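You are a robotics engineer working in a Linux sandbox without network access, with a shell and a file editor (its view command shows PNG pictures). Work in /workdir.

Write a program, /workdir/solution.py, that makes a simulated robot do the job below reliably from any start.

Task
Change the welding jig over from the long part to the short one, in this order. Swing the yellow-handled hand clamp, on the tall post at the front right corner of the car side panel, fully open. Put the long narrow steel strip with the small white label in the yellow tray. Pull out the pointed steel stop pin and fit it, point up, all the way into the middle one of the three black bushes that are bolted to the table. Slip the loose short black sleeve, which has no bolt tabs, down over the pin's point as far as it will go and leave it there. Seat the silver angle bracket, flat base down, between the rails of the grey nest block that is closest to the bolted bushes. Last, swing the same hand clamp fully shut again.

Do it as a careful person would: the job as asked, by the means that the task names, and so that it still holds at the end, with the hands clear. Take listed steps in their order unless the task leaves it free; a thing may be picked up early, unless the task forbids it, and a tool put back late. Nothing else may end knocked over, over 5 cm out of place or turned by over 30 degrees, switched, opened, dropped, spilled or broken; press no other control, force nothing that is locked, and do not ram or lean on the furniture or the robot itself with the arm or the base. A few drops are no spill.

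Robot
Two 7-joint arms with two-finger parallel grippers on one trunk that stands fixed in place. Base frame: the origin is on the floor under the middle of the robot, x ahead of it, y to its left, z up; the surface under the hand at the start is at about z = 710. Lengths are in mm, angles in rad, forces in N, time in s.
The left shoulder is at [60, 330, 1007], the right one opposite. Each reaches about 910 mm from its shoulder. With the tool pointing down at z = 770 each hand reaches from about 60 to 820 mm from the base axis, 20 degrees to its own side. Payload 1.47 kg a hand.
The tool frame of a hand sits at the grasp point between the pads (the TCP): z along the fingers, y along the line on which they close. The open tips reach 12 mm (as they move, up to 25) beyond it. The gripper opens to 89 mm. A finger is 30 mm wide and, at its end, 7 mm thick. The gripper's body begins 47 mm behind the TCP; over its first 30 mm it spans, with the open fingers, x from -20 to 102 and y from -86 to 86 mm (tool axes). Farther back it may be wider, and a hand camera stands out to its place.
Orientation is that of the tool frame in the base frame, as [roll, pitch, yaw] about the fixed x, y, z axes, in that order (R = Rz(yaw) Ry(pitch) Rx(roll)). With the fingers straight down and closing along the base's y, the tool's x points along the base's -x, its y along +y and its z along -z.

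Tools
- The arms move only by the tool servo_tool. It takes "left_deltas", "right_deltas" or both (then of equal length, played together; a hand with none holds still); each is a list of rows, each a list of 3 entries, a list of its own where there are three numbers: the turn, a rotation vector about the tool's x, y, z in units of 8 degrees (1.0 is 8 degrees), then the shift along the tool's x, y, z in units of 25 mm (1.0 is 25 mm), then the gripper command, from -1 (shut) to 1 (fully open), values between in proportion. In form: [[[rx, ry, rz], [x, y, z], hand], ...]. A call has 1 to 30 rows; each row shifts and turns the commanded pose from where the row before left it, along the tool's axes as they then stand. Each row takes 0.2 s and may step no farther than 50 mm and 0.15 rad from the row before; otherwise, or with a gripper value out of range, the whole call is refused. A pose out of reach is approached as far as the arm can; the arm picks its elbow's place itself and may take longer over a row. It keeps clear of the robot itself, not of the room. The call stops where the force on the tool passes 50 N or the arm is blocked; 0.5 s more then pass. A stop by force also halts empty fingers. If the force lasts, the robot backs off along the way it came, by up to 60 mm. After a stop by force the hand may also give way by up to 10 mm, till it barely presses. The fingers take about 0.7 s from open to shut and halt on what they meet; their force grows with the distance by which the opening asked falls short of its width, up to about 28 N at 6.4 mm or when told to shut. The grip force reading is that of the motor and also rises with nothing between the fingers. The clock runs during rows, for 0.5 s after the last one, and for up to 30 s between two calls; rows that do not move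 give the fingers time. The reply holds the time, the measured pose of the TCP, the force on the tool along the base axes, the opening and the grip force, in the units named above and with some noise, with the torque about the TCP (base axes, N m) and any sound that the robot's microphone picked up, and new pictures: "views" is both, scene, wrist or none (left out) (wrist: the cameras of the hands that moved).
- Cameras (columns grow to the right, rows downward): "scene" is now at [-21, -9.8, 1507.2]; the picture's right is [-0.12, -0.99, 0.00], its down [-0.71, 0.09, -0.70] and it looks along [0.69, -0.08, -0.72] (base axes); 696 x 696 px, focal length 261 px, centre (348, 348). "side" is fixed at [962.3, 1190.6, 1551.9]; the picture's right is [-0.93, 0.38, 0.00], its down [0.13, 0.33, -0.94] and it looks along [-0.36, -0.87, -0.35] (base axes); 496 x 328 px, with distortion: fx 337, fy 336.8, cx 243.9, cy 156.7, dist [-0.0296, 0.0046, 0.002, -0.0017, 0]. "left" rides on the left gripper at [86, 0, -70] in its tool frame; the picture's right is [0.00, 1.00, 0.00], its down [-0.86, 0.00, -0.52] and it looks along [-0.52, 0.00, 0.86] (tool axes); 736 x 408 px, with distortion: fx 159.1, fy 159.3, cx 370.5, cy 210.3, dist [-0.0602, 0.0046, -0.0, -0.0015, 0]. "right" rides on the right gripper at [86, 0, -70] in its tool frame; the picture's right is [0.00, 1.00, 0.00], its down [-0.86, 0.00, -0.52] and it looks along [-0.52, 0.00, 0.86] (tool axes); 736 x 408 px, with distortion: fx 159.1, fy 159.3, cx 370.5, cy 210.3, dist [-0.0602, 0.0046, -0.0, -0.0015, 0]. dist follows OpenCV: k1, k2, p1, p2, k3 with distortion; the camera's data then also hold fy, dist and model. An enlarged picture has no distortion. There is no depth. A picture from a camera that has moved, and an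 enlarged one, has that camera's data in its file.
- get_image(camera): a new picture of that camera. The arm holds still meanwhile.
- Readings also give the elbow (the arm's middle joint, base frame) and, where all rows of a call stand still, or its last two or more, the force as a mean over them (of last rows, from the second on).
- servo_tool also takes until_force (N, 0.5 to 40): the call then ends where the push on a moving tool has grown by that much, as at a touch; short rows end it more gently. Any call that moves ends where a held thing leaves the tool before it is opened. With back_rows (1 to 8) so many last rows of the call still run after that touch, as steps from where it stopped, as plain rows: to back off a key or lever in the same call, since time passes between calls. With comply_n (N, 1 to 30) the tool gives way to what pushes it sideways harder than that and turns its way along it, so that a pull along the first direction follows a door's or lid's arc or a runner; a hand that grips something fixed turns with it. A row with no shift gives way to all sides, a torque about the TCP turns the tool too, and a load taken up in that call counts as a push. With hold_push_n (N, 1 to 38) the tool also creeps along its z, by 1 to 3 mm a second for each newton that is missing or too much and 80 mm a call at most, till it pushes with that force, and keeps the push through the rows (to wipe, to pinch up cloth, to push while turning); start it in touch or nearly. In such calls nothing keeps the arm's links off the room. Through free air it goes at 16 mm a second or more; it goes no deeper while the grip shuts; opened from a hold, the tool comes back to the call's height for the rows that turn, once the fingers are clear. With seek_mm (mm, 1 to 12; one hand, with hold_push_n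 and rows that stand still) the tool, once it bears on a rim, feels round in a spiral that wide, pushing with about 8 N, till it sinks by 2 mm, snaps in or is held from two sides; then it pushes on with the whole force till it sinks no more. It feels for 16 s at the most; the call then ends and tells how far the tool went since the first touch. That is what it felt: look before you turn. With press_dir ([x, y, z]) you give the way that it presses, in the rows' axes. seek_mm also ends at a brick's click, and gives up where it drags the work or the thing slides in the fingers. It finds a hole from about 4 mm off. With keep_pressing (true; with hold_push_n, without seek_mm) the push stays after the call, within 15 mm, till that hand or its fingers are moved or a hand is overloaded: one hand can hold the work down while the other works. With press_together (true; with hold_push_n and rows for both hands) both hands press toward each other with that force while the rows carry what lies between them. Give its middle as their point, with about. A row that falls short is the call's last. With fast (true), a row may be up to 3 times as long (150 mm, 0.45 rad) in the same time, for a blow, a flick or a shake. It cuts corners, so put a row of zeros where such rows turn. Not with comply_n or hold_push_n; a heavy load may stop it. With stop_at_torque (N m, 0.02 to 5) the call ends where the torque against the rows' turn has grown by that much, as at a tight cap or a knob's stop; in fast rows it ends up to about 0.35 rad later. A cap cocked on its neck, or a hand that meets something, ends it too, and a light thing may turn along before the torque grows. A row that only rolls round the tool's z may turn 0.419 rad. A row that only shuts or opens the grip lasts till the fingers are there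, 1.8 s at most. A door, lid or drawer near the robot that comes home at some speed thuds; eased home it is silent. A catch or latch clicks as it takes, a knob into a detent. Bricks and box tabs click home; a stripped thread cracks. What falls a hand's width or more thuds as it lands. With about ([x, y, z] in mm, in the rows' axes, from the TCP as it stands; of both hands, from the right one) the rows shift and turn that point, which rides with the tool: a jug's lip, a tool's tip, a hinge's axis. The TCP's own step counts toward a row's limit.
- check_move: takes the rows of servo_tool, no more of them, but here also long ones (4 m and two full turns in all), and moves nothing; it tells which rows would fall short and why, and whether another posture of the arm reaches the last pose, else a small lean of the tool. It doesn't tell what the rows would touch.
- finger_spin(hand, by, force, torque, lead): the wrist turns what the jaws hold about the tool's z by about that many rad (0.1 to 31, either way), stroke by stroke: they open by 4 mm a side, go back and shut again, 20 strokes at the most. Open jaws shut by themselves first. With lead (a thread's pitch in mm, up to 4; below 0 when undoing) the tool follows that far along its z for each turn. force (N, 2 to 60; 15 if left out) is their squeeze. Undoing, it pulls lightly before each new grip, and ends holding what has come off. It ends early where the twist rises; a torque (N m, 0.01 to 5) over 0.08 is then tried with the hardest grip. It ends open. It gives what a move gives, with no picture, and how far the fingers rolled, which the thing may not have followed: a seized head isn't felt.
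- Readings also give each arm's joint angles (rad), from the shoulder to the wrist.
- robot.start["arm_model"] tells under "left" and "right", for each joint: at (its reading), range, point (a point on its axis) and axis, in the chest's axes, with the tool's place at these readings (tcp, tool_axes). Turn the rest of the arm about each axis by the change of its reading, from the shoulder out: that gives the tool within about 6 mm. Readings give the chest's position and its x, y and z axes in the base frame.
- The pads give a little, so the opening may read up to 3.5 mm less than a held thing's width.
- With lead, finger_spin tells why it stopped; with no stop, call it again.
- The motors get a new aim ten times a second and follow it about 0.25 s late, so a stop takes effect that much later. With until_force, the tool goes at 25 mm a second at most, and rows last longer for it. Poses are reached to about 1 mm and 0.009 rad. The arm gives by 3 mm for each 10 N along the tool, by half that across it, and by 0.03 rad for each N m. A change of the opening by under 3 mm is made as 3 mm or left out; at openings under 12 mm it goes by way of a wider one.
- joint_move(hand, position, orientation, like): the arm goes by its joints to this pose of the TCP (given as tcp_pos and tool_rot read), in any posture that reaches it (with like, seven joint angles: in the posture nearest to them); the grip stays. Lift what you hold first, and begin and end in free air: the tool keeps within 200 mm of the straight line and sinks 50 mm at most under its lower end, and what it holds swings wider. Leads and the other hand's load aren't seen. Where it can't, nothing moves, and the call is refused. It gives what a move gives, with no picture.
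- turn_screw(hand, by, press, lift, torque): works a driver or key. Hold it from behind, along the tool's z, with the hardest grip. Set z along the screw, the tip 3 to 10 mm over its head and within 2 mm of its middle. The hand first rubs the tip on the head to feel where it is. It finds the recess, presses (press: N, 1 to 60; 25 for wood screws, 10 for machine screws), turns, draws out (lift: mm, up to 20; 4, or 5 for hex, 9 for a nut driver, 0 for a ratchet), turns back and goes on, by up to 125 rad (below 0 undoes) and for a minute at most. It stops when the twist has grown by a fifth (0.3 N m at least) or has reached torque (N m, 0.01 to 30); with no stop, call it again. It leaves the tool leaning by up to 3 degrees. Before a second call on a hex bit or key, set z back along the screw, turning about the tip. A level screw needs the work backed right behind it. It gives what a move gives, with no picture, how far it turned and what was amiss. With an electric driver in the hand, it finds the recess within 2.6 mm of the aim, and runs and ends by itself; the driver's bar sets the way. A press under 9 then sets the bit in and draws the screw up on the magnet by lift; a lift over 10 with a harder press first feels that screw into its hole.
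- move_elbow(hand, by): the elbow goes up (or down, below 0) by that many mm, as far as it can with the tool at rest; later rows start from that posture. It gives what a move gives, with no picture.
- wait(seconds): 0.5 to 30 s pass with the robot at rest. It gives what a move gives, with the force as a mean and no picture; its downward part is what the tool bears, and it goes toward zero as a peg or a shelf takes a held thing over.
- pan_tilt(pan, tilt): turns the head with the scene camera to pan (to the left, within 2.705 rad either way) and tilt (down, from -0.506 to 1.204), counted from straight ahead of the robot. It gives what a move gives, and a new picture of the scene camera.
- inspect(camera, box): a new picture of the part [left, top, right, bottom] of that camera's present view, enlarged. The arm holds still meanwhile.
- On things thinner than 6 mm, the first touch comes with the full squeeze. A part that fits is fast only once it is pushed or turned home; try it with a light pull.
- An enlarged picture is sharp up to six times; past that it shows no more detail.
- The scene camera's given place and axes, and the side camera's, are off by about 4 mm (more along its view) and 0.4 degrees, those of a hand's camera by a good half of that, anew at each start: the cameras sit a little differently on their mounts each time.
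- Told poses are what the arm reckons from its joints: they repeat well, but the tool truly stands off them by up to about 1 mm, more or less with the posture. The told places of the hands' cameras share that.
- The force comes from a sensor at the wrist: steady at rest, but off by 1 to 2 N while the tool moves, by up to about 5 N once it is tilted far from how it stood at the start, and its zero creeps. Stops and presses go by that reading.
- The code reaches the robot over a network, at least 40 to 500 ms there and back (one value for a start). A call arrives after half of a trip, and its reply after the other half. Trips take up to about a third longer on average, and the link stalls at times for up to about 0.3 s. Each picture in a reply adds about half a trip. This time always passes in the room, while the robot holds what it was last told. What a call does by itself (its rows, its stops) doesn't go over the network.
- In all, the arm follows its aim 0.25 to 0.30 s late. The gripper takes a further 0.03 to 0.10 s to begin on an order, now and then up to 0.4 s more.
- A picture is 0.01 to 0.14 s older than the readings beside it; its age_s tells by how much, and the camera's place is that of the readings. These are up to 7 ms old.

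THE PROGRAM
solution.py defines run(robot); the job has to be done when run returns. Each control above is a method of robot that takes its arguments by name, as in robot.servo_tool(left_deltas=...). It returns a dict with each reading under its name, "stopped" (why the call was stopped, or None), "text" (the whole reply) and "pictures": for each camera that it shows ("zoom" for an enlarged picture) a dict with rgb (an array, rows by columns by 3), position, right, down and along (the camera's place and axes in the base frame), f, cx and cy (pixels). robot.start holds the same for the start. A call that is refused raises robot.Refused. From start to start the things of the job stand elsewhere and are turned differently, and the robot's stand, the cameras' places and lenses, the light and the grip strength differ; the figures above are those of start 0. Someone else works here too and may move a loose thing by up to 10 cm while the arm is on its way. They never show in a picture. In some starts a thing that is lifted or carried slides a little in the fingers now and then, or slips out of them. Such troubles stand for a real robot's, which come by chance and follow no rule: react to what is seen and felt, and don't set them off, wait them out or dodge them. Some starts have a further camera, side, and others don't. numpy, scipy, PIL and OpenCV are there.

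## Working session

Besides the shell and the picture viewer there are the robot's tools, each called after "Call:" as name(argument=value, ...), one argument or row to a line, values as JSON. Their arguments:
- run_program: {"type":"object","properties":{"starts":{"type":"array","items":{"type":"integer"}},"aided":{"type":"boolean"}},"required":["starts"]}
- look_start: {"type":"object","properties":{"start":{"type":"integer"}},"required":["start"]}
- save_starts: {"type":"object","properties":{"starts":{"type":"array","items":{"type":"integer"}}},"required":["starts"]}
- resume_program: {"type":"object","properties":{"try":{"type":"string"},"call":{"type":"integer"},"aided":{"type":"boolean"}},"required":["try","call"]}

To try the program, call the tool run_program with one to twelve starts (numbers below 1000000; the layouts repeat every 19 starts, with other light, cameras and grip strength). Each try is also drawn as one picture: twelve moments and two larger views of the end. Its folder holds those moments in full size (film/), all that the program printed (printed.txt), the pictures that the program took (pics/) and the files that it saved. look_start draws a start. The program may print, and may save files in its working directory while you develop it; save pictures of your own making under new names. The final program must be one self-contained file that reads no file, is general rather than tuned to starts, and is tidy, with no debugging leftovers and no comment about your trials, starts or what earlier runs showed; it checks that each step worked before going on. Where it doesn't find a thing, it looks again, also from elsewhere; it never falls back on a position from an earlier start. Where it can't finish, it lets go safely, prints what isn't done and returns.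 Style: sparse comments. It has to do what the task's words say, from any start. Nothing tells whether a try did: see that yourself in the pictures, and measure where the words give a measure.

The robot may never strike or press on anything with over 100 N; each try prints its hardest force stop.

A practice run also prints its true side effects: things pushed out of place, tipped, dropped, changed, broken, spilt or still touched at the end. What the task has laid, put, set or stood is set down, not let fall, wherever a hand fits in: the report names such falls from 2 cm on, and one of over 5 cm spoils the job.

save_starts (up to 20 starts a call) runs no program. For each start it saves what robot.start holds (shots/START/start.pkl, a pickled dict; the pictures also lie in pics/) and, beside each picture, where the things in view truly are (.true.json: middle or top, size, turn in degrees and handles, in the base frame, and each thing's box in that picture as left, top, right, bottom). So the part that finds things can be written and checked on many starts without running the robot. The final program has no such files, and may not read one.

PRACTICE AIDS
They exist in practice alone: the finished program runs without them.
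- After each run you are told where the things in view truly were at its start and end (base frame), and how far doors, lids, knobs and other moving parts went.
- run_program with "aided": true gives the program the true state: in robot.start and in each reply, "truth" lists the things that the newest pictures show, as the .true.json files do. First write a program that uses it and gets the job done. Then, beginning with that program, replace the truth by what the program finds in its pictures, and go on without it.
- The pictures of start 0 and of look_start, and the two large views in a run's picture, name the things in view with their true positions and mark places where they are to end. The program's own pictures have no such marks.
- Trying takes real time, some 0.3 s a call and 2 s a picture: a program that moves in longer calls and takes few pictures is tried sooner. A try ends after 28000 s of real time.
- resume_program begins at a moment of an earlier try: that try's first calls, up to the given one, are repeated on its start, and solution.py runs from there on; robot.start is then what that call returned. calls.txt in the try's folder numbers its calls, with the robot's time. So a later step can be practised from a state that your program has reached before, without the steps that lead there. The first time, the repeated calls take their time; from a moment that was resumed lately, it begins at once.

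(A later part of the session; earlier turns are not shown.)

```bash
cd /workdir && ls && cat build.py && cat src/10_geom.py src/20_models.py
```

```text
__pycache__
build.py
dev.py
devv.py
m1.json
m1.py
m1b.json
m1b.py
m1c.json
m1c.py
m2.json
m2.py
m3.json
m3.py
m4.json
m4.py
m5.json
m5.py
m6.py
m7.py
m8.py
m9.json
m9.py
mont.py
pics
runs
shots
solution.py
src
start0
t1.py
t2.py
t3.py
t4.py
v
x_survey.py
import sys,glob
src='\n\n'.join(open(f).read().strip('\n')+'\n' for f in sorted(glob.glob('/workdir/src/*.py')))
for extra in sys.argv[1:]: src+='\n\n'+open(extra).read()
open('/workdir/solution.py','w').write(src)
compile(src,'solution.py','exec');print(len(src.split('\n')),'lines')
import cv2
import numpy as np
from scipy.spatial import ConvexHull
from scipy.spatial.transform import Rotation

X, Y, Z = np.eye(3)
rad = np.radians


# ---------------------------------------------------------------- geometry

def unit(v):
    v = np.asarray(v, float)
    return v / (np.linalg.norm(v, axis=-1, keepdims=True) + 1e-12)


def length(v):
    return float(np.linalg.norm(v))


def turn(v):
    return Rotation.from_rotvec(v).as_matrix()


def rotvec(R):
    return Rotation.from_matrix(R).as_rotvec()


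def azimuth(v):
    return float(np.arctan2(v[1], v[0]))


def angle(a, b):
    return float(np.arccos(np.clip(unit(a) @ unit(b), -1, 1)))


def upright(axis):
    """The least rotation that takes axis to the vertical."""
    return turn(unit(np.cross(axis, Z)) * angle(axis, Z))


def grid(*axes):
    return np.stack(np.meshgrid(*axes, indexing="ij"), -1).reshape(-1, len(axes)).astype(float)


class Pose:
    def __init__(self, p=(0, 0, 0), R=np.eye(3)):
        self.p, self.R = np.array(p, float), np.array(R, float)

    def __matmul__(self, other):
        return Pose(self.at(other.p), self.R @ other.R)

    def __add__(self, shift):
        return Pose(self.p + shift, self.R)

    def at(self, points):
        return np.asarray(points, float) @ self.R.T + self.p

    def local(self, points):
        return (np.asarray(points, float) - self.p) @ self.R

    def inverse(self):
        return Pose(self.local([0, 0, 0]), self.R.T)

    def turned(self, v, about):
        R = turn(v)
        return Pose(about + R @ (self.p - about), R @ self.R)


def ring(radius, count, phase=0.0):
    a = phase + np.arange(count) * 2 * np.pi / count
    return radius * np.c_[np.cos(a), np.sin(a), np.zeros(count)]


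class Shape:
    """A part as convex solids, which hide things, and edge samples, which are sought in pictures."""

    def __init__(self, spacing=2.3):
        self.spacing = spacing
        self.solids, self.hulls, self.cones = [], [], []
        self.points, self.tangents = np.zeros((0, 3)), np.zeros((0, 3))

    def mark(self, points, tangents):
        self.points = np.vstack([self.points, points])
        self.tangents = np.vstack([self.tangents, np.broadcast_to(unit(tangents), points.shape)])

    def samples(self, a, b):
        count = int(length(b - a) / self.spacing) + 1
        return a + (np.arange(count)[:, None] + 0.5) / count * (b - a)

    def outline(self, corners, closed=True):
        corners = np.array(corners, float)
        for a, b in zip(corners if closed else corners[:-1], np.roll(corners, -1, 0)):
            self.mark(self.samples(a, b), b - a)
        return self

    def circle(self, radius, z, frame=Pose()):
        points = ring(radius, int(2 * np.pi * radius / self.spacing) + 6)
        self.mark(frame.at(points + z * Z), np.cross(Z, points) @ frame.R.T)
        return self

    def solid(self, corners):
        self.solids.append(np.unique(ConvexHull(corners).equations.round(5), axis=0))
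        self.hulls.append(corners)
        return self

    def prism(self, base, rise):
        base = np.array(base, float)
        self.outline(base).outline(base + rise)
        for corner in base:
            self.outline([corner, corner + rise], closed=False)
        return self.solid(np.vstack([base, base + rise]))

    def box(self, xs, ys, zs):
        base = [(xs[i], ys[j], zs[0]) for i, j in ((0, 0), (1, 0), (1, 1), (0, 1))]
        return self.prism(base, Z * (zs[1] - zs[0]))

    def lathe(self, profile, frame=Pose(), smooth=()):
        """A turned solid from (radius, z) pairs; those listed in smooth make no edge."""
        for i, (radius, z) in enumerate(profile):
            if i not in smooth:
                self.circle(radius, z, frame)
        self.cones += [(frame, *a, *b) for a, b in zip(profile, profile[1:])]
        return self.solid(frame.at(np.vstack([ring(radius, 20) + z * Z for radius, z in profile])))

    def without_seams(self):
        side = unit(np.cross(self.tangents, [0.3, 0.5, 0.8]))
        other = np.cross(self.tangents, side)
        filled = sum(self.distance(self.points + c * side + s * other) < 0 for c, s, _ in ring(0.3, 24, 0.1))
        edge = (filled != 12) & (filled != 24)
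        self.points, self.tangents = self.points[edge], self.tangents[edge]
        return self

    def distance(self, points):
        """About how far the points lie outside; below zero within."""
        return np.min([(points @ s[:, :3].T + s[:, 3]).max(-1) for s in self.solids], axis=0)

    def corners(self):
        return np.vstack(self.hulls)

    def hides(self, points, eye, margin=-0.12):
        hidden = np.zeros(len(points), bool)
        for s in self.solids:
            start = points @ s[:, :3].T + s[:, 3] - margin
            slope = (eye - points) @ s[:, :3].T + 1e-9
            cross = -start / slope
            enter = np.where(slope < 0, cross, 0).max(1)
            leave = np.where(slope > 0, cross, 1).min(1)
            hidden |= np.maximum(enter, 0) < np.minimum(leave, 1)
        return hidden

    def edges(self, eye):
        """The edge samples and silhouettes that show from eye, in the part's own axes."""
        points, tangents = [self.points], [self.tangents]
        for frame, r0, z0, r1, z1 in self.cones:
            e = frame.local(eye)
            reach = (r0 + (r1 - r0) * (e[2] - z0) / (z1 - z0)) / (length(e[:2]) + 1e-9)
            for sign in (-1, 1) if abs(reach) < 1 else ():
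                out = ring(1, 1, azimuth(e) + sign * np.arccos(reach))[0]
                a, b = frame.at([r0 * out + z0 * Z, r1 * out + z1 * Z])
                points.append(self.samples(a, b))
                tangents.append(np.tile(unit(b - a), (len(points[-1]), 1)))
        points, tangents = np.vstack(points), np.vstack(tangents)
        shown = ~self.hides(points, eye) & (np.abs(np.sum(unit(eye - points) * tangents, 1)) < 0.97)
        return points[shown], tangents[shown]


# ---------------------------------------------------------------- shapes of the hand and the jig

OPEN = 88.7
TABLE = 710.0
HANDLE_LEAN, HANDLE_SWING = rad(19), rad(75)


def finger_reach(opening):
    return float(np.interp(opening, [0, 22, 44, 58, OPEN], [24.5, 25.3, 23.6, 21.5, 12]))


def fingers(opening):
    """What the hand hides from its own camera."""
    shape, tip, inner = Shape(200), finger_reach(opening) - 0.8, opening / 2
    for side in (-1, 1):
        shape.box((-14.5, 14.5), (side * inner, side * (inner + 9.5)), (tip - 45, tip))
        shape.box((-17, 17), (side * min(inner, 22), side * (inner + 30)), (-60, tip - 38))
    return shape.box((-36, 36), (-45, 45), (-75, -49))


def hand_points(opening):
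    """Points on the fingers, and on the rest of the hand and wrist."""
    tip, inner = finger_reach(opening), opening / 2
    blades = grid([-15, 0, 15], [-inner - 8.5, -inner, inner, inner + 8.5], [tip, tip - 14, tip - 30])
    body = [grid([-17, 17], [-inner - 38, -inner - 20, inner + 20, inner + 38], [tip - 45, -50]),
            grid([-35, -12, 12, 35], [-45, -22, 0, 22, 45], [-47]), grid([58, 80, 102], [-25, 0, 25], [-47, -85]),
            grid([-62], [-25, 0, 25], [-80, -110]), *(ring(55, 8) - z * Z for z in (150, 200, 250, 300))]
    return blades, np.vstack(body)


def finger_edges():
    shape = Shape(1.0)
    for line in [((14.5, 47, 11.2), (14.5, 51.5, 11.2)), ((14.5, 52.6, 9.4), (14.6, 52.6, -5.1)),
                 ((14.6, 53.5, -7.6), (14.7, 53.5, -26.6)), ((11.5, 44.35, 10.2), (-11, 44.35, 10)),
                 ((-13.9, 44.35, 6.2), (-13.7, 44.35, -22.8))]:
        shape.outline(line, closed=False).outline(np.multiply(line, [1, -1, 1]), closed=False)
    return shape


def sleeve_shape():
    return Shape().lathe([(19.8, 0.5), (19.8, 29.5)]).circle(9.6, 30).circle(9.6, 0)


def bush_shape():
    shape = sleeve_shape()
    for side in (-1, 1):
        shape.box((side * 19, side * 35), (-10, 10), (0.5, 6)).lathe([(4.7, 6), (4.7, 10.5)], Pose([side * 28, 0, 0]))
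    return shape


def pin_shape():
    shape = Shape(1.6).lathe([(8, 0), (8, 30)]).lathe([(13, 30), (13, 36)])
    return shape.lathe([(9, 36), (9, 64), (3, 80)], smooth=(1,))


def nest_shape():
    """The origin is the middle of the pocket's floor."""
    shape = Shape(3).box((-59, 59), (-49.2, 49.2), (-30, 0))
    shape.box((-29.3, 29.3), (26.1, 40), (0, 12)).box((-29.3, 29.3), (-40, -26.4), (0, 8.5))
    for side in (-1, 1):
        shape.box((side * 41.15, side * 55.15), (-29.3, 29.3), (0, 12))
        for y in (-40.4, 40.4):
            shape.lathe([(5.15, 0), (5.15, 4.8)], Pose([side * 48.9, y, 0]))
    return shape


def strip_shape():
    shape = Shape().box((-49.8, 47.4), (-15.9, 15.9), (0, 2.8)).box((47.4, 49.8), (-15.9, 15.9), (0, 23.9))
    return shape.without_seams().outline([(-40.8, -7, 2.8), (-18.8, -7, 2.8), (-18.8, 7, 2.8), (-40.8, 7, 2.8)])


def bracket_shape():
    shape = Shape().box((-39.5, 39.5), (-24.2, 22.5), (0, 3.2)).box((-39.9, 39.9), (22.5, 24.4), (0, 36))
    shape.box((-24.8, 24.8), (21, 22.5), (15.3, 21.9))
    hexagon = ring(1, 6, rad(-15.5))
    for side in (-1, 1):
        shape.prism([(side * 40, 22, 3.2), (side * 40, 22, 32.1), (side * 40, -12, 3.2)], -2.1 * side * X)
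        shape.prism(7.55 * hexagon + [side * 20, -3, 3.2], 5.1 * Z)
    return shape.without_seams().outline(3.9 * hexagon + [-20, -3, 8.3]).outline(3.9 * hexagon + [20, -3, 8.3])


def tray_shape():
    shape = Shape(5).box((-66, 66), (-96.7, 96.7), (0, 3.5))
    for side in (-1, 1):
        shape.box((side * 66, side * 69), (-99.7, 99.7), (0, 35.5))
        shape.box((-66, 66), (side * 96.7, side * 99.7), (0, 35.5))
        shape.box((side * 69, side * 76), (-80, 80), (32, 35.4))
    return shape.without_seams()


def clamp_shape():
    """The origin is the pivot, y runs along the axle and z along the handle."""
    cap = [(13.7 * np.cos(a), 13.7 * np.sin(a)) for a in rad([0, 28, 55, 80])]
    profile = [(r, 104 - z) for r, z in cap[::-1]] + [(r, 179.5 + z) for r, z in cap]
    shape = Shape(3).lathe(profile, smooth=range(8)).box((-6.7, 6.7), (-9.7, 9.7), (25, 93))
    axle = Pose(R=turn(-np.pi / 2 * X))
    for side in (-1, 1):
        shape.lathe([(39, side * 16.2), (39, side * 29.8)], axle).lathe([(15.5, side * 29.8), (15.5, side * 43)], axle)
    return shape.solid(axle.at(np.vstack([ring(28, 12) + 16 * Z, ring(28, 12) - 16 * Z])))


def post_shape():
    """The room to leave for the clamp's post and the panel behind it."""
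    return Shape(2000).box((-70, 70), (-70, 70), (-600, -10)).box((40, 900), (-100, 1500), (-600, 0))
```

```bash
cd /workdir && cat src/30_vision.py src/35_parts.py src/40_arm.py
```

```text
# ---------------------------------------------------------------- pictures

GREY, BLACK, YELLOW = range(3)


class View:
    """A picture with its camera. Blinds (right before it) and scenery are (shape, pose) pairs that hide things."""

    def __init__(self, picture, camera=None, blinds=()):
        self.rgb = np.ascontiguousarray(picture["rgb"])
        axes = np.column_stack([picture["right"], picture["down"], picture["along"]])
        self.camera = camera or Pose(picture["position"], turn(rotvec(axes)))
        self.focal = np.array([picture["f"], picture.get("fy", picture["f"])])
        self.centre = np.array([picture["cx"], picture["cy"]]) - 0.5
        self.distortion = picture.get("dist")
        self.size = np.array(self.rgb.shape[1::-1])
        self.blinds, self.scenery = list(blinds), []
        self.maps = {}

    def project(self, points):
        c = self.camera.local(points)
        xy = c[..., :2] / np.maximum(c[..., 2:], 1e-3)
        if self.distortion is not None:
            k1, k2, p1, p2, k3 = self.distortion
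            r2 = np.minimum(np.sum(xy * xy, -1, keepdims=True), 12)
            p = np.array([p2, p1])
            xy = xy * (1 + r2 * (k1 + r2 * (k2 + r2 * k3)) + 2 * (xy @ p)[..., None]) + r2 * p
        return xy * self.focal + self.centre

    def ray(self, pixel):
        return unit(self.camera.R @ np.r_[(pixel - self.centre) / self.focal, 1])

    def covers(self, pixels, border=2):
        return np.all((pixels > border) & (pixels < self.size - 1 - border), axis=-1)

    def clear(self, points):
        free = self.covers(self.project(points))
        for hiding, margin in (self.blinds, 0.6), (self.scenery, -1.0):
            for shape, pose in hiding:
                free &= ~shape.hides(pose.local(points), pose.local(self.camera.p), margin)
        return free

    def box(self, point, radius):
        """The part of the picture that holds a ball around point."""
        pixels = self.project(point + ring(radius, 12) @ (self.camera.R @ upright(self.camera.local(point)).T).T)
        low, high = np.clip(pixels.min(0), 0, self.size - 40), np.clip(pixels.max(0), 40, self.size)
        return [int(v) for v in (*low, *np.maximum(high, low + 40))]

    def scale(self, point):
        """Pixels to the millimetre at point."""
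        return self.focal[0] / max(self.camera.local(point)[2], 20)

    def gradients(self, blur):
        """Colour gradients in units of what grain and the table's mottling give."""
        if blur not in self.maps:
            image = cv2.GaussianBlur(self.rgb.astype(np.float32), (0, 0), blur)
            gx, gy = (cv2.Sobel(image, -1, *d, scale=1 / 8) for d in ((1, 0), (0, 1)))
            grain = np.median(np.sqrt(np.sum(gx * gx + gy * gy, 2)))
            floor = 1.5 * grain + (0.012 * cv2.blur(image.mean(2), (7, 7)) + 0.3) / blur
            self.maps[blur] = gx / floor[..., None], gy / floor[..., None]
        return self.maps[blur]

    def responses(self, width):
        """For eight directions of its normal, how surely an edge passes through a window of that many pixels."""
        if "edges" not in self.maps:
            gx, gy = self.gradients(1.0)
            xx, xy, yy = (np.sum(a * b, 2) for a, b in ((gx, gx), (gx, gy), (gy, gy)))
            across = np.sqrt(np.maximum([c * c * xx + 2 * c * s * xy + s * s * yy for c, s, _ in ring(1, 16)[:8]], 0))
            layers = np.clip((across - 2 * np.roll(across, 4, 0)) / 1.5 - 0.4, 0, 1).astype(np.float32)
            self.maps["edges"] = [cv2.blur(layer, (3, 3)) for layer in layers]
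        if ("near", width) not in self.maps:
            window = np.ones((width, width))
            self.maps["near", width] = np.array([cv2.blur(cv2.dilate(e, window), window.shape) for e in self.maps["edges"]])
        return self.maps["near", width]

    def unblinded(self):
        mask = np.zeros(self.rgb.shape[:2], np.uint8)
        mask[2:-2, 2:-2] = 1
        for shape, pose in self.blinds:
            for hull in shape.hulls:
                cv2.fillConvexPoly(mask, cv2.convexHull(np.clip(self.project(pose.at(hull)), -9e3, 9e3).astype(np.int32)), 0)
        return mask

    def tones(self, points):
        """Whether the picture is grey, black or yellow at the points."""
        if "tones" not in self.maps:
            r, g, b = cv2.GaussianBlur(self.rgb, (0, 0), 1).astype(np.float32).transpose(2, 0, 1)
            black = np.maximum(np.maximum(r, g), b) < 0.36 * np.percentile(g, 75)
            self.maps["tones"] = np.where((r - b > 0.35 * r + 8) & (g > 0.45 * r), YELLOW, np.where(black, BLACK, GREY))
        u, v = np.moveaxis(np.clip(self.project(points), 0, self.size - 1).astype(int), -1, 0)
        return self.maps["tones"][v, u]

    def edges(self, shape, pose):
        points, tangents = shape.edges(pose.local(self.camera.p))
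        points, tangents = pose.at(points), tangents @ pose.R.T
        free = self.clear(points)
        points, tangents = points[free], tangents[free]
        pixels = self.project(points)
        along = unit(self.project(points + 0.1 * tangents) - pixels)
        return points, pixels, along[:, ::-1] * [1, -1]

    def offsets(self, pixels, normals, reach):
        """The distance along each normal to the likeliest edge, and how sure that edge is."""
        steps = np.arange(-np.ceil(reach) - 1, np.ceil(reach) + 1.1, 0.5)
        grid = pixels[:, None] + steps[:, None] * normals[:, None]
        gx, gy = (sample(g, grid) for g in self.gradients(1.0))
        nx, ny = normals.T[:, :, None, None]
        across, along = (np.linalg.norm(g, axis=2) for g in (nx * gx + ny * gy, nx * gy - ny * gx))
        before, middle, after = across[:, :-2], across[:, 1:-1], across[:, 2:]
        peak = (middle >= before) & (middle > after) & (middle > 1.5 * along[:, 1:-1])
        sure = np.clip(middle - 0.7, 0, 1) * peak
        best = np.argmax(sure * middle ** 0.3 * np.exp(-(steps[1:-1] / reach) ** 2), 1)
        a, b, c, sure = (v[np.arange(len(best)), best] for v in (before, middle, after, sure))
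        return steps[1:-1][best] + np.clip(0.25 * (a - c) / (a - 2 * b + c - 1e-6), -0.5, 0.5), sure


def sample(image, grid):
    return cv2.remap(image, grid.astype(np.float32), None, cv2.INTER_LINEAR, borderMode=cv2.BORDER_REPLICATE)


def refine(views, shape, pose, spread, axes=np.eye(3), reach=3.0, prior=None):
    """Pulls a shape onto the edges in the views. Spread bounds three shifts (mm) and turns (degrees) along axes.

    Gives the pose and the share of its edges that were found.
    """
    prior = prior or pose
    spread = np.maximum(np.r_[spread[:3], rad(spread[3:])], 1e-6)
    support = 0.0
    for band in np.r_[np.geomspace(reach, 0.6, 6), 0.6, 0.6]:
        rows = [np.diag(1 / spread)]
        misses = [np.r_[(prior.p - pose.p) @ axes, rotvec(prior.R @ pose.R.T) @ axes] / spread]
        found = []
        for view in views:
            points, pixels, normals = view.edges(shape, pose)
            if len(points) < 8:
                continue
            width = max(band * view.scale(pose.p), 1.6)
            offsets, sure = view.offsets(pixels, normals, width)
            moves = list(axes.T) + [np.cross(a, points - pose.p) for a in axes.T]
            slopes = np.column_stack([np.sum((view.project(points + 1e-3 * m) - pixels) * normals, 1) for m in moves])
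            weight = np.sqrt(sure / (1 + (2.5 * offsets / width) ** 2)) / (0.7 * width)
            rows.append(1e3 * slopes * weight[:, None])
            misses.append(offsets * weight)
            found.append(sure * (np.abs(offsets) < width))
        if not found:
            return pose, 0.0
        step = np.linalg.lstsq(np.vstack(rows) * spread, np.concatenate(misses), rcond=None)[0] * spread
        pose = Pose(pose.p + axes @ step[:3], turn(axes @ step[3:]) @ pose.R)
        support = float(np.concatenate(found).mean())
    return pose, support


def search(view, shape, starts, shifts, step, count=1):
    """Tries each start pose at each shift, step mm apart; gives the few distinct ones that match the edges best."""
    middle = shifts.mean(0)
    layers = view.responses(int(np.clip(step * view.scale(starts[0].p + middle), 1, 21)) | 1)
    unblinded, found = view.unblinded(), []
    for start in starts:
        points, tangents = shape.edges((start + middle).local(view.camera.p))
        thin = slice(None, None, len(points) // 150 + 1)
        points, tangents = start.at(points[thin]), tangents[thin] @ start.R.T
        along = view.project(points + middle + 0.1 * tangents) - view.project(points + middle)
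        layer = np.rint(np.arctan2(-along[:, 0], along[:, 1]) * 8 / np.pi).astype(int) % 8
        u, v = np.moveaxis(np.clip(view.project(points + shifts[:, None]) + 0.5, 0, view.size - 1).astype(int), -1, 0)
        shown = unblinded[v, u]
        scores = np.sum(layers[layer, v, u] * shown, 1) / (0.7 * shown.sum(1) + 0.3 * len(points) + 1)
        found += [(scores[i], start + shifts[i]) for i in np.argsort(-scores)[:count]]
    return distinct(found, 3 * step, count)


def distinct(found, apart, count):
    """The best of some (score, pose) pairs, leaving out near repeats."""
    best = []
    for score, pose in sorted(found, key=lambda f: -f[0]):
        if len(best) < count and all(length(pose.p - b.p) > apart or np.trace(pose.R @ b.R.T) < 2.75 for _, b in best):
            best.append((score, pose))
    return best


def fit(view, shape, pose, spread, step, axes=np.eye(3)):
    """Homes in on a shape that lies within about twice step of pose; spread and result are as for refine."""
    prior, radius = pose, np.linalg.norm(shape.corners(), axis=1).max()
    while step > max(0.7, 1.5 / view.scale(pose.p)):
        shifts = grid(*(np.arange(-2, 3) * step if s >= step else [0] for s in spread[:3])) @ axes.T
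        turns = grid(*([0, -step / radius, step / radius] if rad(s) * radius >= step else [0] for s in spread[3:]))
        pose = search(view, shape, [pose.turned(axes @ t, pose.p) for t in turns], shifts, step)[0][1]
        step *= 0.55
    return refine([view], shape, pose, spread, axes, 2 * step, prior)
# ---------------------------------------------------------------- the things of the job

class Grasp:
    """The tool's pose in a part's axes, the width between the pads, and how much it is disliked."""

    def __init__(self, tool, width, cost=0.0):
        self.tool, self.width, self.cost = tool, width, cost
        self.gap = min(width + 24, OPEN)


def grasps(frames, width, tips, cost=0.0):
    """Grasps that close along each frame's y; tips are (lean in degrees, x, z) of the fingertips, and mirrored."""
    found = []
    for lean, x, z in {(side * lean, side * x, z) for lean, x, z in tips for side in (-1, 1)}:
        along = np.array([np.sin(rad(lean)), 0, -np.cos(rad(lean))])
        for closing in Y, -Y:
            tool = Pose([x, 0, z] - finger_reach(width) * along, np.c_[np.cross(closing, along), closing, along])
            found += [Grasp(frame @ tool, width, cost) for frame in frames]
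    return found


def spins(count, span=2 * np.pi):
    return [Pose(R=turn(span * i / count * Z)) for i in range(count)]


class Thing:
    """Marks are points that show in its tone; downs are the ways in which it can lie."""

    def __init__(self, name, shape, tone, marks, downs=(-Z,), yaws=30, holds=()):
        self.name, self.shape, self.tone, self.marks = name, shape, tone, np.array(marks, float)
        self.yaws, self.grasps = yaws, list(holds)
        self.rests = [self.resting(upright(-unit(down))) for down in downs]
        self.pose, self.rough = None, True

    def resting(self, R):
        return Pose(np.r_[-(R @ self.marks.mean(0))[:2], -(self.shape.corners() @ R[2]).min()], R)

    def corners(self):
        return self.pose.at(self.shape.corners())

    def shown(self, view, poses_marks):
        return np.mean(view.tones(poses_marks) == self.tone, axis=-1)

    def hunt(self, view, rest, spots, step=6, count=8):
        """Tries it lying one way at the spots, turned every way; gives (support, pose) pairs."""
        spots = spots[self.shown(view, rest.at(self.marks) + spots[:, None]) > 0.3]
        if not len(spots):
            return []
        starts = [spin @ rest for spin in spins(self.yaws)]
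        cells = np.floor(spots[:, :2] / (0.35 * length(view.camera.p - spots.mean(0))))
        rough = [f for cell in np.unique(cells, axis=0)
                 for f in search(view, self.shape, starts, spots[(cells == cell).all(1)], step, count)]
        fits = [fit(view, self.shape, pose, [9, 9, 1, 1, 1, 9], step / 2) for _, pose in distinct(rough, 3 * step, count)]
        return [(support, pose) for pose, support in fits if self.shown(view, pose.at(self.marks)) >= 0.5]


def make_strip():
    tab = Pose([48.6, 0, 0], turn(np.pi / 2 * Z))
    holds = grasps([tab], 2.8, [(0, 0, 6.5), (10, 1.5, 9), (20, 3, 11.5), (30, 4, 14), (75, 6, 21), (90, 9, 21.5)])
    holds += grasps([Pose([25, 0, 0])], 32, [(180, 0, 9), (165, 2, 7)], cost=3)
    return Thing("strip", strip_shape(), GREY, grid([-30, 0, 30], [-8, 8], [1.5]), [-Z, Y, -Y, [-21, 0, 100]], holds=holds)


def make_pin():
    tips = [(0, 0, 39), (10, 2, 41), (20, 3.5, 44), (30, -4.5, 42), (45, -2.3, 46), (70, 3, 55), (90, 8, 54)]
    return Thing("pin", pin_shape(), BLACK, ring(11, 10) + 33 * Z, [[1, 0, 0.14], [1, 0, -0.165], -Z],
                 holds=grasps(spins(12, np.pi), 18, tips))


def make_sleeve():
    tips = [(0, 0, 9), (10, 2, 10.5), (20, 3.5, 12), (30, 3, 11), (45, 5, 14), (90, 12, 15)]
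    frames = [spin @ end for spin in spins(12, np.pi) for end in (Pose(), FLIP)]
    return Thing("sleeve", sleeve_shape(), BLACK, np.vstack([ring(15, 6) + z * Z for z in (5, 25)]), [-Z, X],
                 holds=grasps(frames, 40, tips))


def make_bracket():
    holds = grasps([Pose([0, 23.2, 0])], 2.9, [(0, 0, 15), (10, 1.5, 17.5), (20, 3, 20), (45, 5, 26), (60, 5, 28)])
    ends = [(lean, 2 * np.sin(rad(lean)), -2 * np.cos(rad(lean))) for lean in range(0, 181, 15)]
    holds += grasps([Pose([0, 8, 14], turn(np.pi / 2 * Z))], 80, ends, cost=6)
    return Thing("bracket", bracket_shape(), GREY, grid([-25, 0, 25], [-12, 16], [3]), [-Z, Y, X, -X, [0, -33, 47]],
                 holds=holds)


def make_tray():
    return Thing("tray", tray_shape(), YELLOW, grid([-45, 0, 45], [-70, 0, 70], [10]), yaws=45)


def make_bush():
    return Thing("bush", bush_shape(), BLACK, grid([-31, -23, 23, 31], [-7, 7], [4]), yaws=17)


def make_nest():
    return Thing("nest", nest_shape(), GREY, grid([-30, 0, 30], [-20, 20], [0]), yaws=36)


def make_clamp():
    return Thing("clamp", clamp_shape(), YELLOW, grid([0], [-6, 6], [108, 140, 175]))


FLIP = Pose(30 * Z, turn(np.pi * Y))
# ---------------------------------------------------------------- arms

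class Trouble(Exception):
    """Something did not go as planned; the step may be tried again."""


def tool_axes(heading, tilt=(0, 0, 0)):
    """Fingers down with the camera toward heading, then tilted by a rotation vector."""
    return turn(tilt) @ turn(heading * Z) @ np.diag([1.0, -1.0, -1.0])


def leaning(heading, lean):
    """As tool_axes, with the fingers swung toward heading."""
    return tool_axes(heading, lean * np.array([np.sin(heading), -np.cos(heading), 0]))


class Arm:
    def __init__(self, robot, side):
        self.robot, self.side, start = robot, side, robot.start
        self.shoulder = np.add(start["chest position"], start["arm_model"][side]["point"][0])
        self.read(start)
        self.aim, self.width = self.pose, OPEN
        self.lens = start["pictures"][side]
        self.mount = self.pose.inverse() @ View(self.lens).camera
        outward = np.sign(self.shoulder[1])
        self.home = Pose(self.shoulder + [290, outward * 290, 0], tool_axes(outward * rad(125)))

    def read(self, reply):
        axes = Rotation.from_euler("xyz", reply[self.side + "_tool_rot"]).as_matrix()
        self.pose = Pose(reply[self.side + "_tcp_pos"], axes)
        self.opening = reply[self.side + "_opening"]
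        self.force = np.array(reply[self.side + "_wrist_force"])
        self.reply = reply

    def rows(self, poses):
        steps = [a.inverse() @ b for a, b in zip([self.aim, *poses], poses)]
        rows = [[list(rotvec(s.R) / rad(8)), list(s.p / 25), 2 * self.width / OPEN - 1] for s in steps]
        return {self.side + "_deltas": rows}

    def play(self, poses, **options):
        """Runs through the poses; gives the reason if it was stopped."""
        for first in range(0, len(poses), 30):
            part = poses[first:first + 30]
            reply = self.robot.servo_tool(**self.rows(part), **options)
            self.read(reply)
            self.aim = self.pose if reply["stopped"] else part[-1]
            if reply["stopped"]:
                return reply["stopped"]
        return None

    def split(self, pose):
        """A pose as position, tilt and a heading within half a turn of the way the arm points."""
        level = upright(-pose.R[:, 2])
        bearing = azimuth(pose.p - self.shoulder)
        heading = bearing + (azimuth(level @ pose.R[:, 0]) - bearing + np.pi) % (2 * np.pi) - np.pi
        return np.r_[pose.p, -rotvec(level), heading]

    def line(self, start, goal, step=45):
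        a, b = self.split(start), self.split(goal)
        turning = length(b[3:6] - a[3:6]) + abs(b[6] - a[6])
        count = int(max(length(b[:3] - a[:3]) / step, turning / 0.14)) + 1
        return [Pose(s[:3], tool_axes(s[6], s[3:6])) for s in np.linspace(a, b, count + 1)[1:]]

    def move(self, *goals, step=45):
        """Goes through free air, and makes sure of having arrived."""
        poses = [p for a, b in zip([self.aim, *goals], goals) for p in self.line(a, b, step)]
        stopped = self.play(poses + poses[-1:])
        if not stopped and not self.near(goals[-1], 1.5):
            self.aim = self.pose
            stopped = self.play(self.line(self.aim, goals[-1], step) + poses[-1:])
        if stopped or not self.near(goals[-1], 4):
            self.aim = self.pose
            raise Trouble(f"the {self.side} hand did not get there ({stopped or 'out of reach'})")

    def near(self, goal, tolerance):
        return length(goal.p - self.pose.p) < tolerance and length(rotvec(goal.R @ self.pose.R.T)) < tolerance / 100

    def feel(self, goal, force, step):
        """Goes straight toward goal; tells whether something was met."""
        return bool(self.play(self.line(self.aim, goal, step), until_force=force))

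    def grip(self, width):
        self.width = width
        self.play([self.aim])

    def unwind(self):
        """Goes home by the joints, into the posture that leaves the most room."""
        rotation = Rotation.from_matrix(self.home.R).as_euler("xyz")
        self.read(self.robot.joint_move(hand=self.side, position=list(self.home.p), orientation=list(rotation),
                                        like=[-0.8, 0.1, 0, 2.2, 0, 0.9, 0.6]))
        self.aim = self.pose

    def look(self, point, radius):
        camera = self.pose @ self.mount
        reply = self.robot.inspect(camera=self.side, box=View(self.lens, camera).box(point, radius))
        return View(reply["pictures"]["zoom"], camera, [(fingers(self.opening), self.pose)])

    def calibrate(self):
        """Finds how the camera really sits, from the outline of the open fingers."""
        view = self.look(self.pose.p, 40)
        view.blinds = []
        seen, support = refine([view], finger_edges(), self.pose, [3, 3, 3, 0.4, 0.4, 0.4], self.pose.R, reach=4)
        self.mount = seen.inverse() @ view.camera
        return support > 0.6
```

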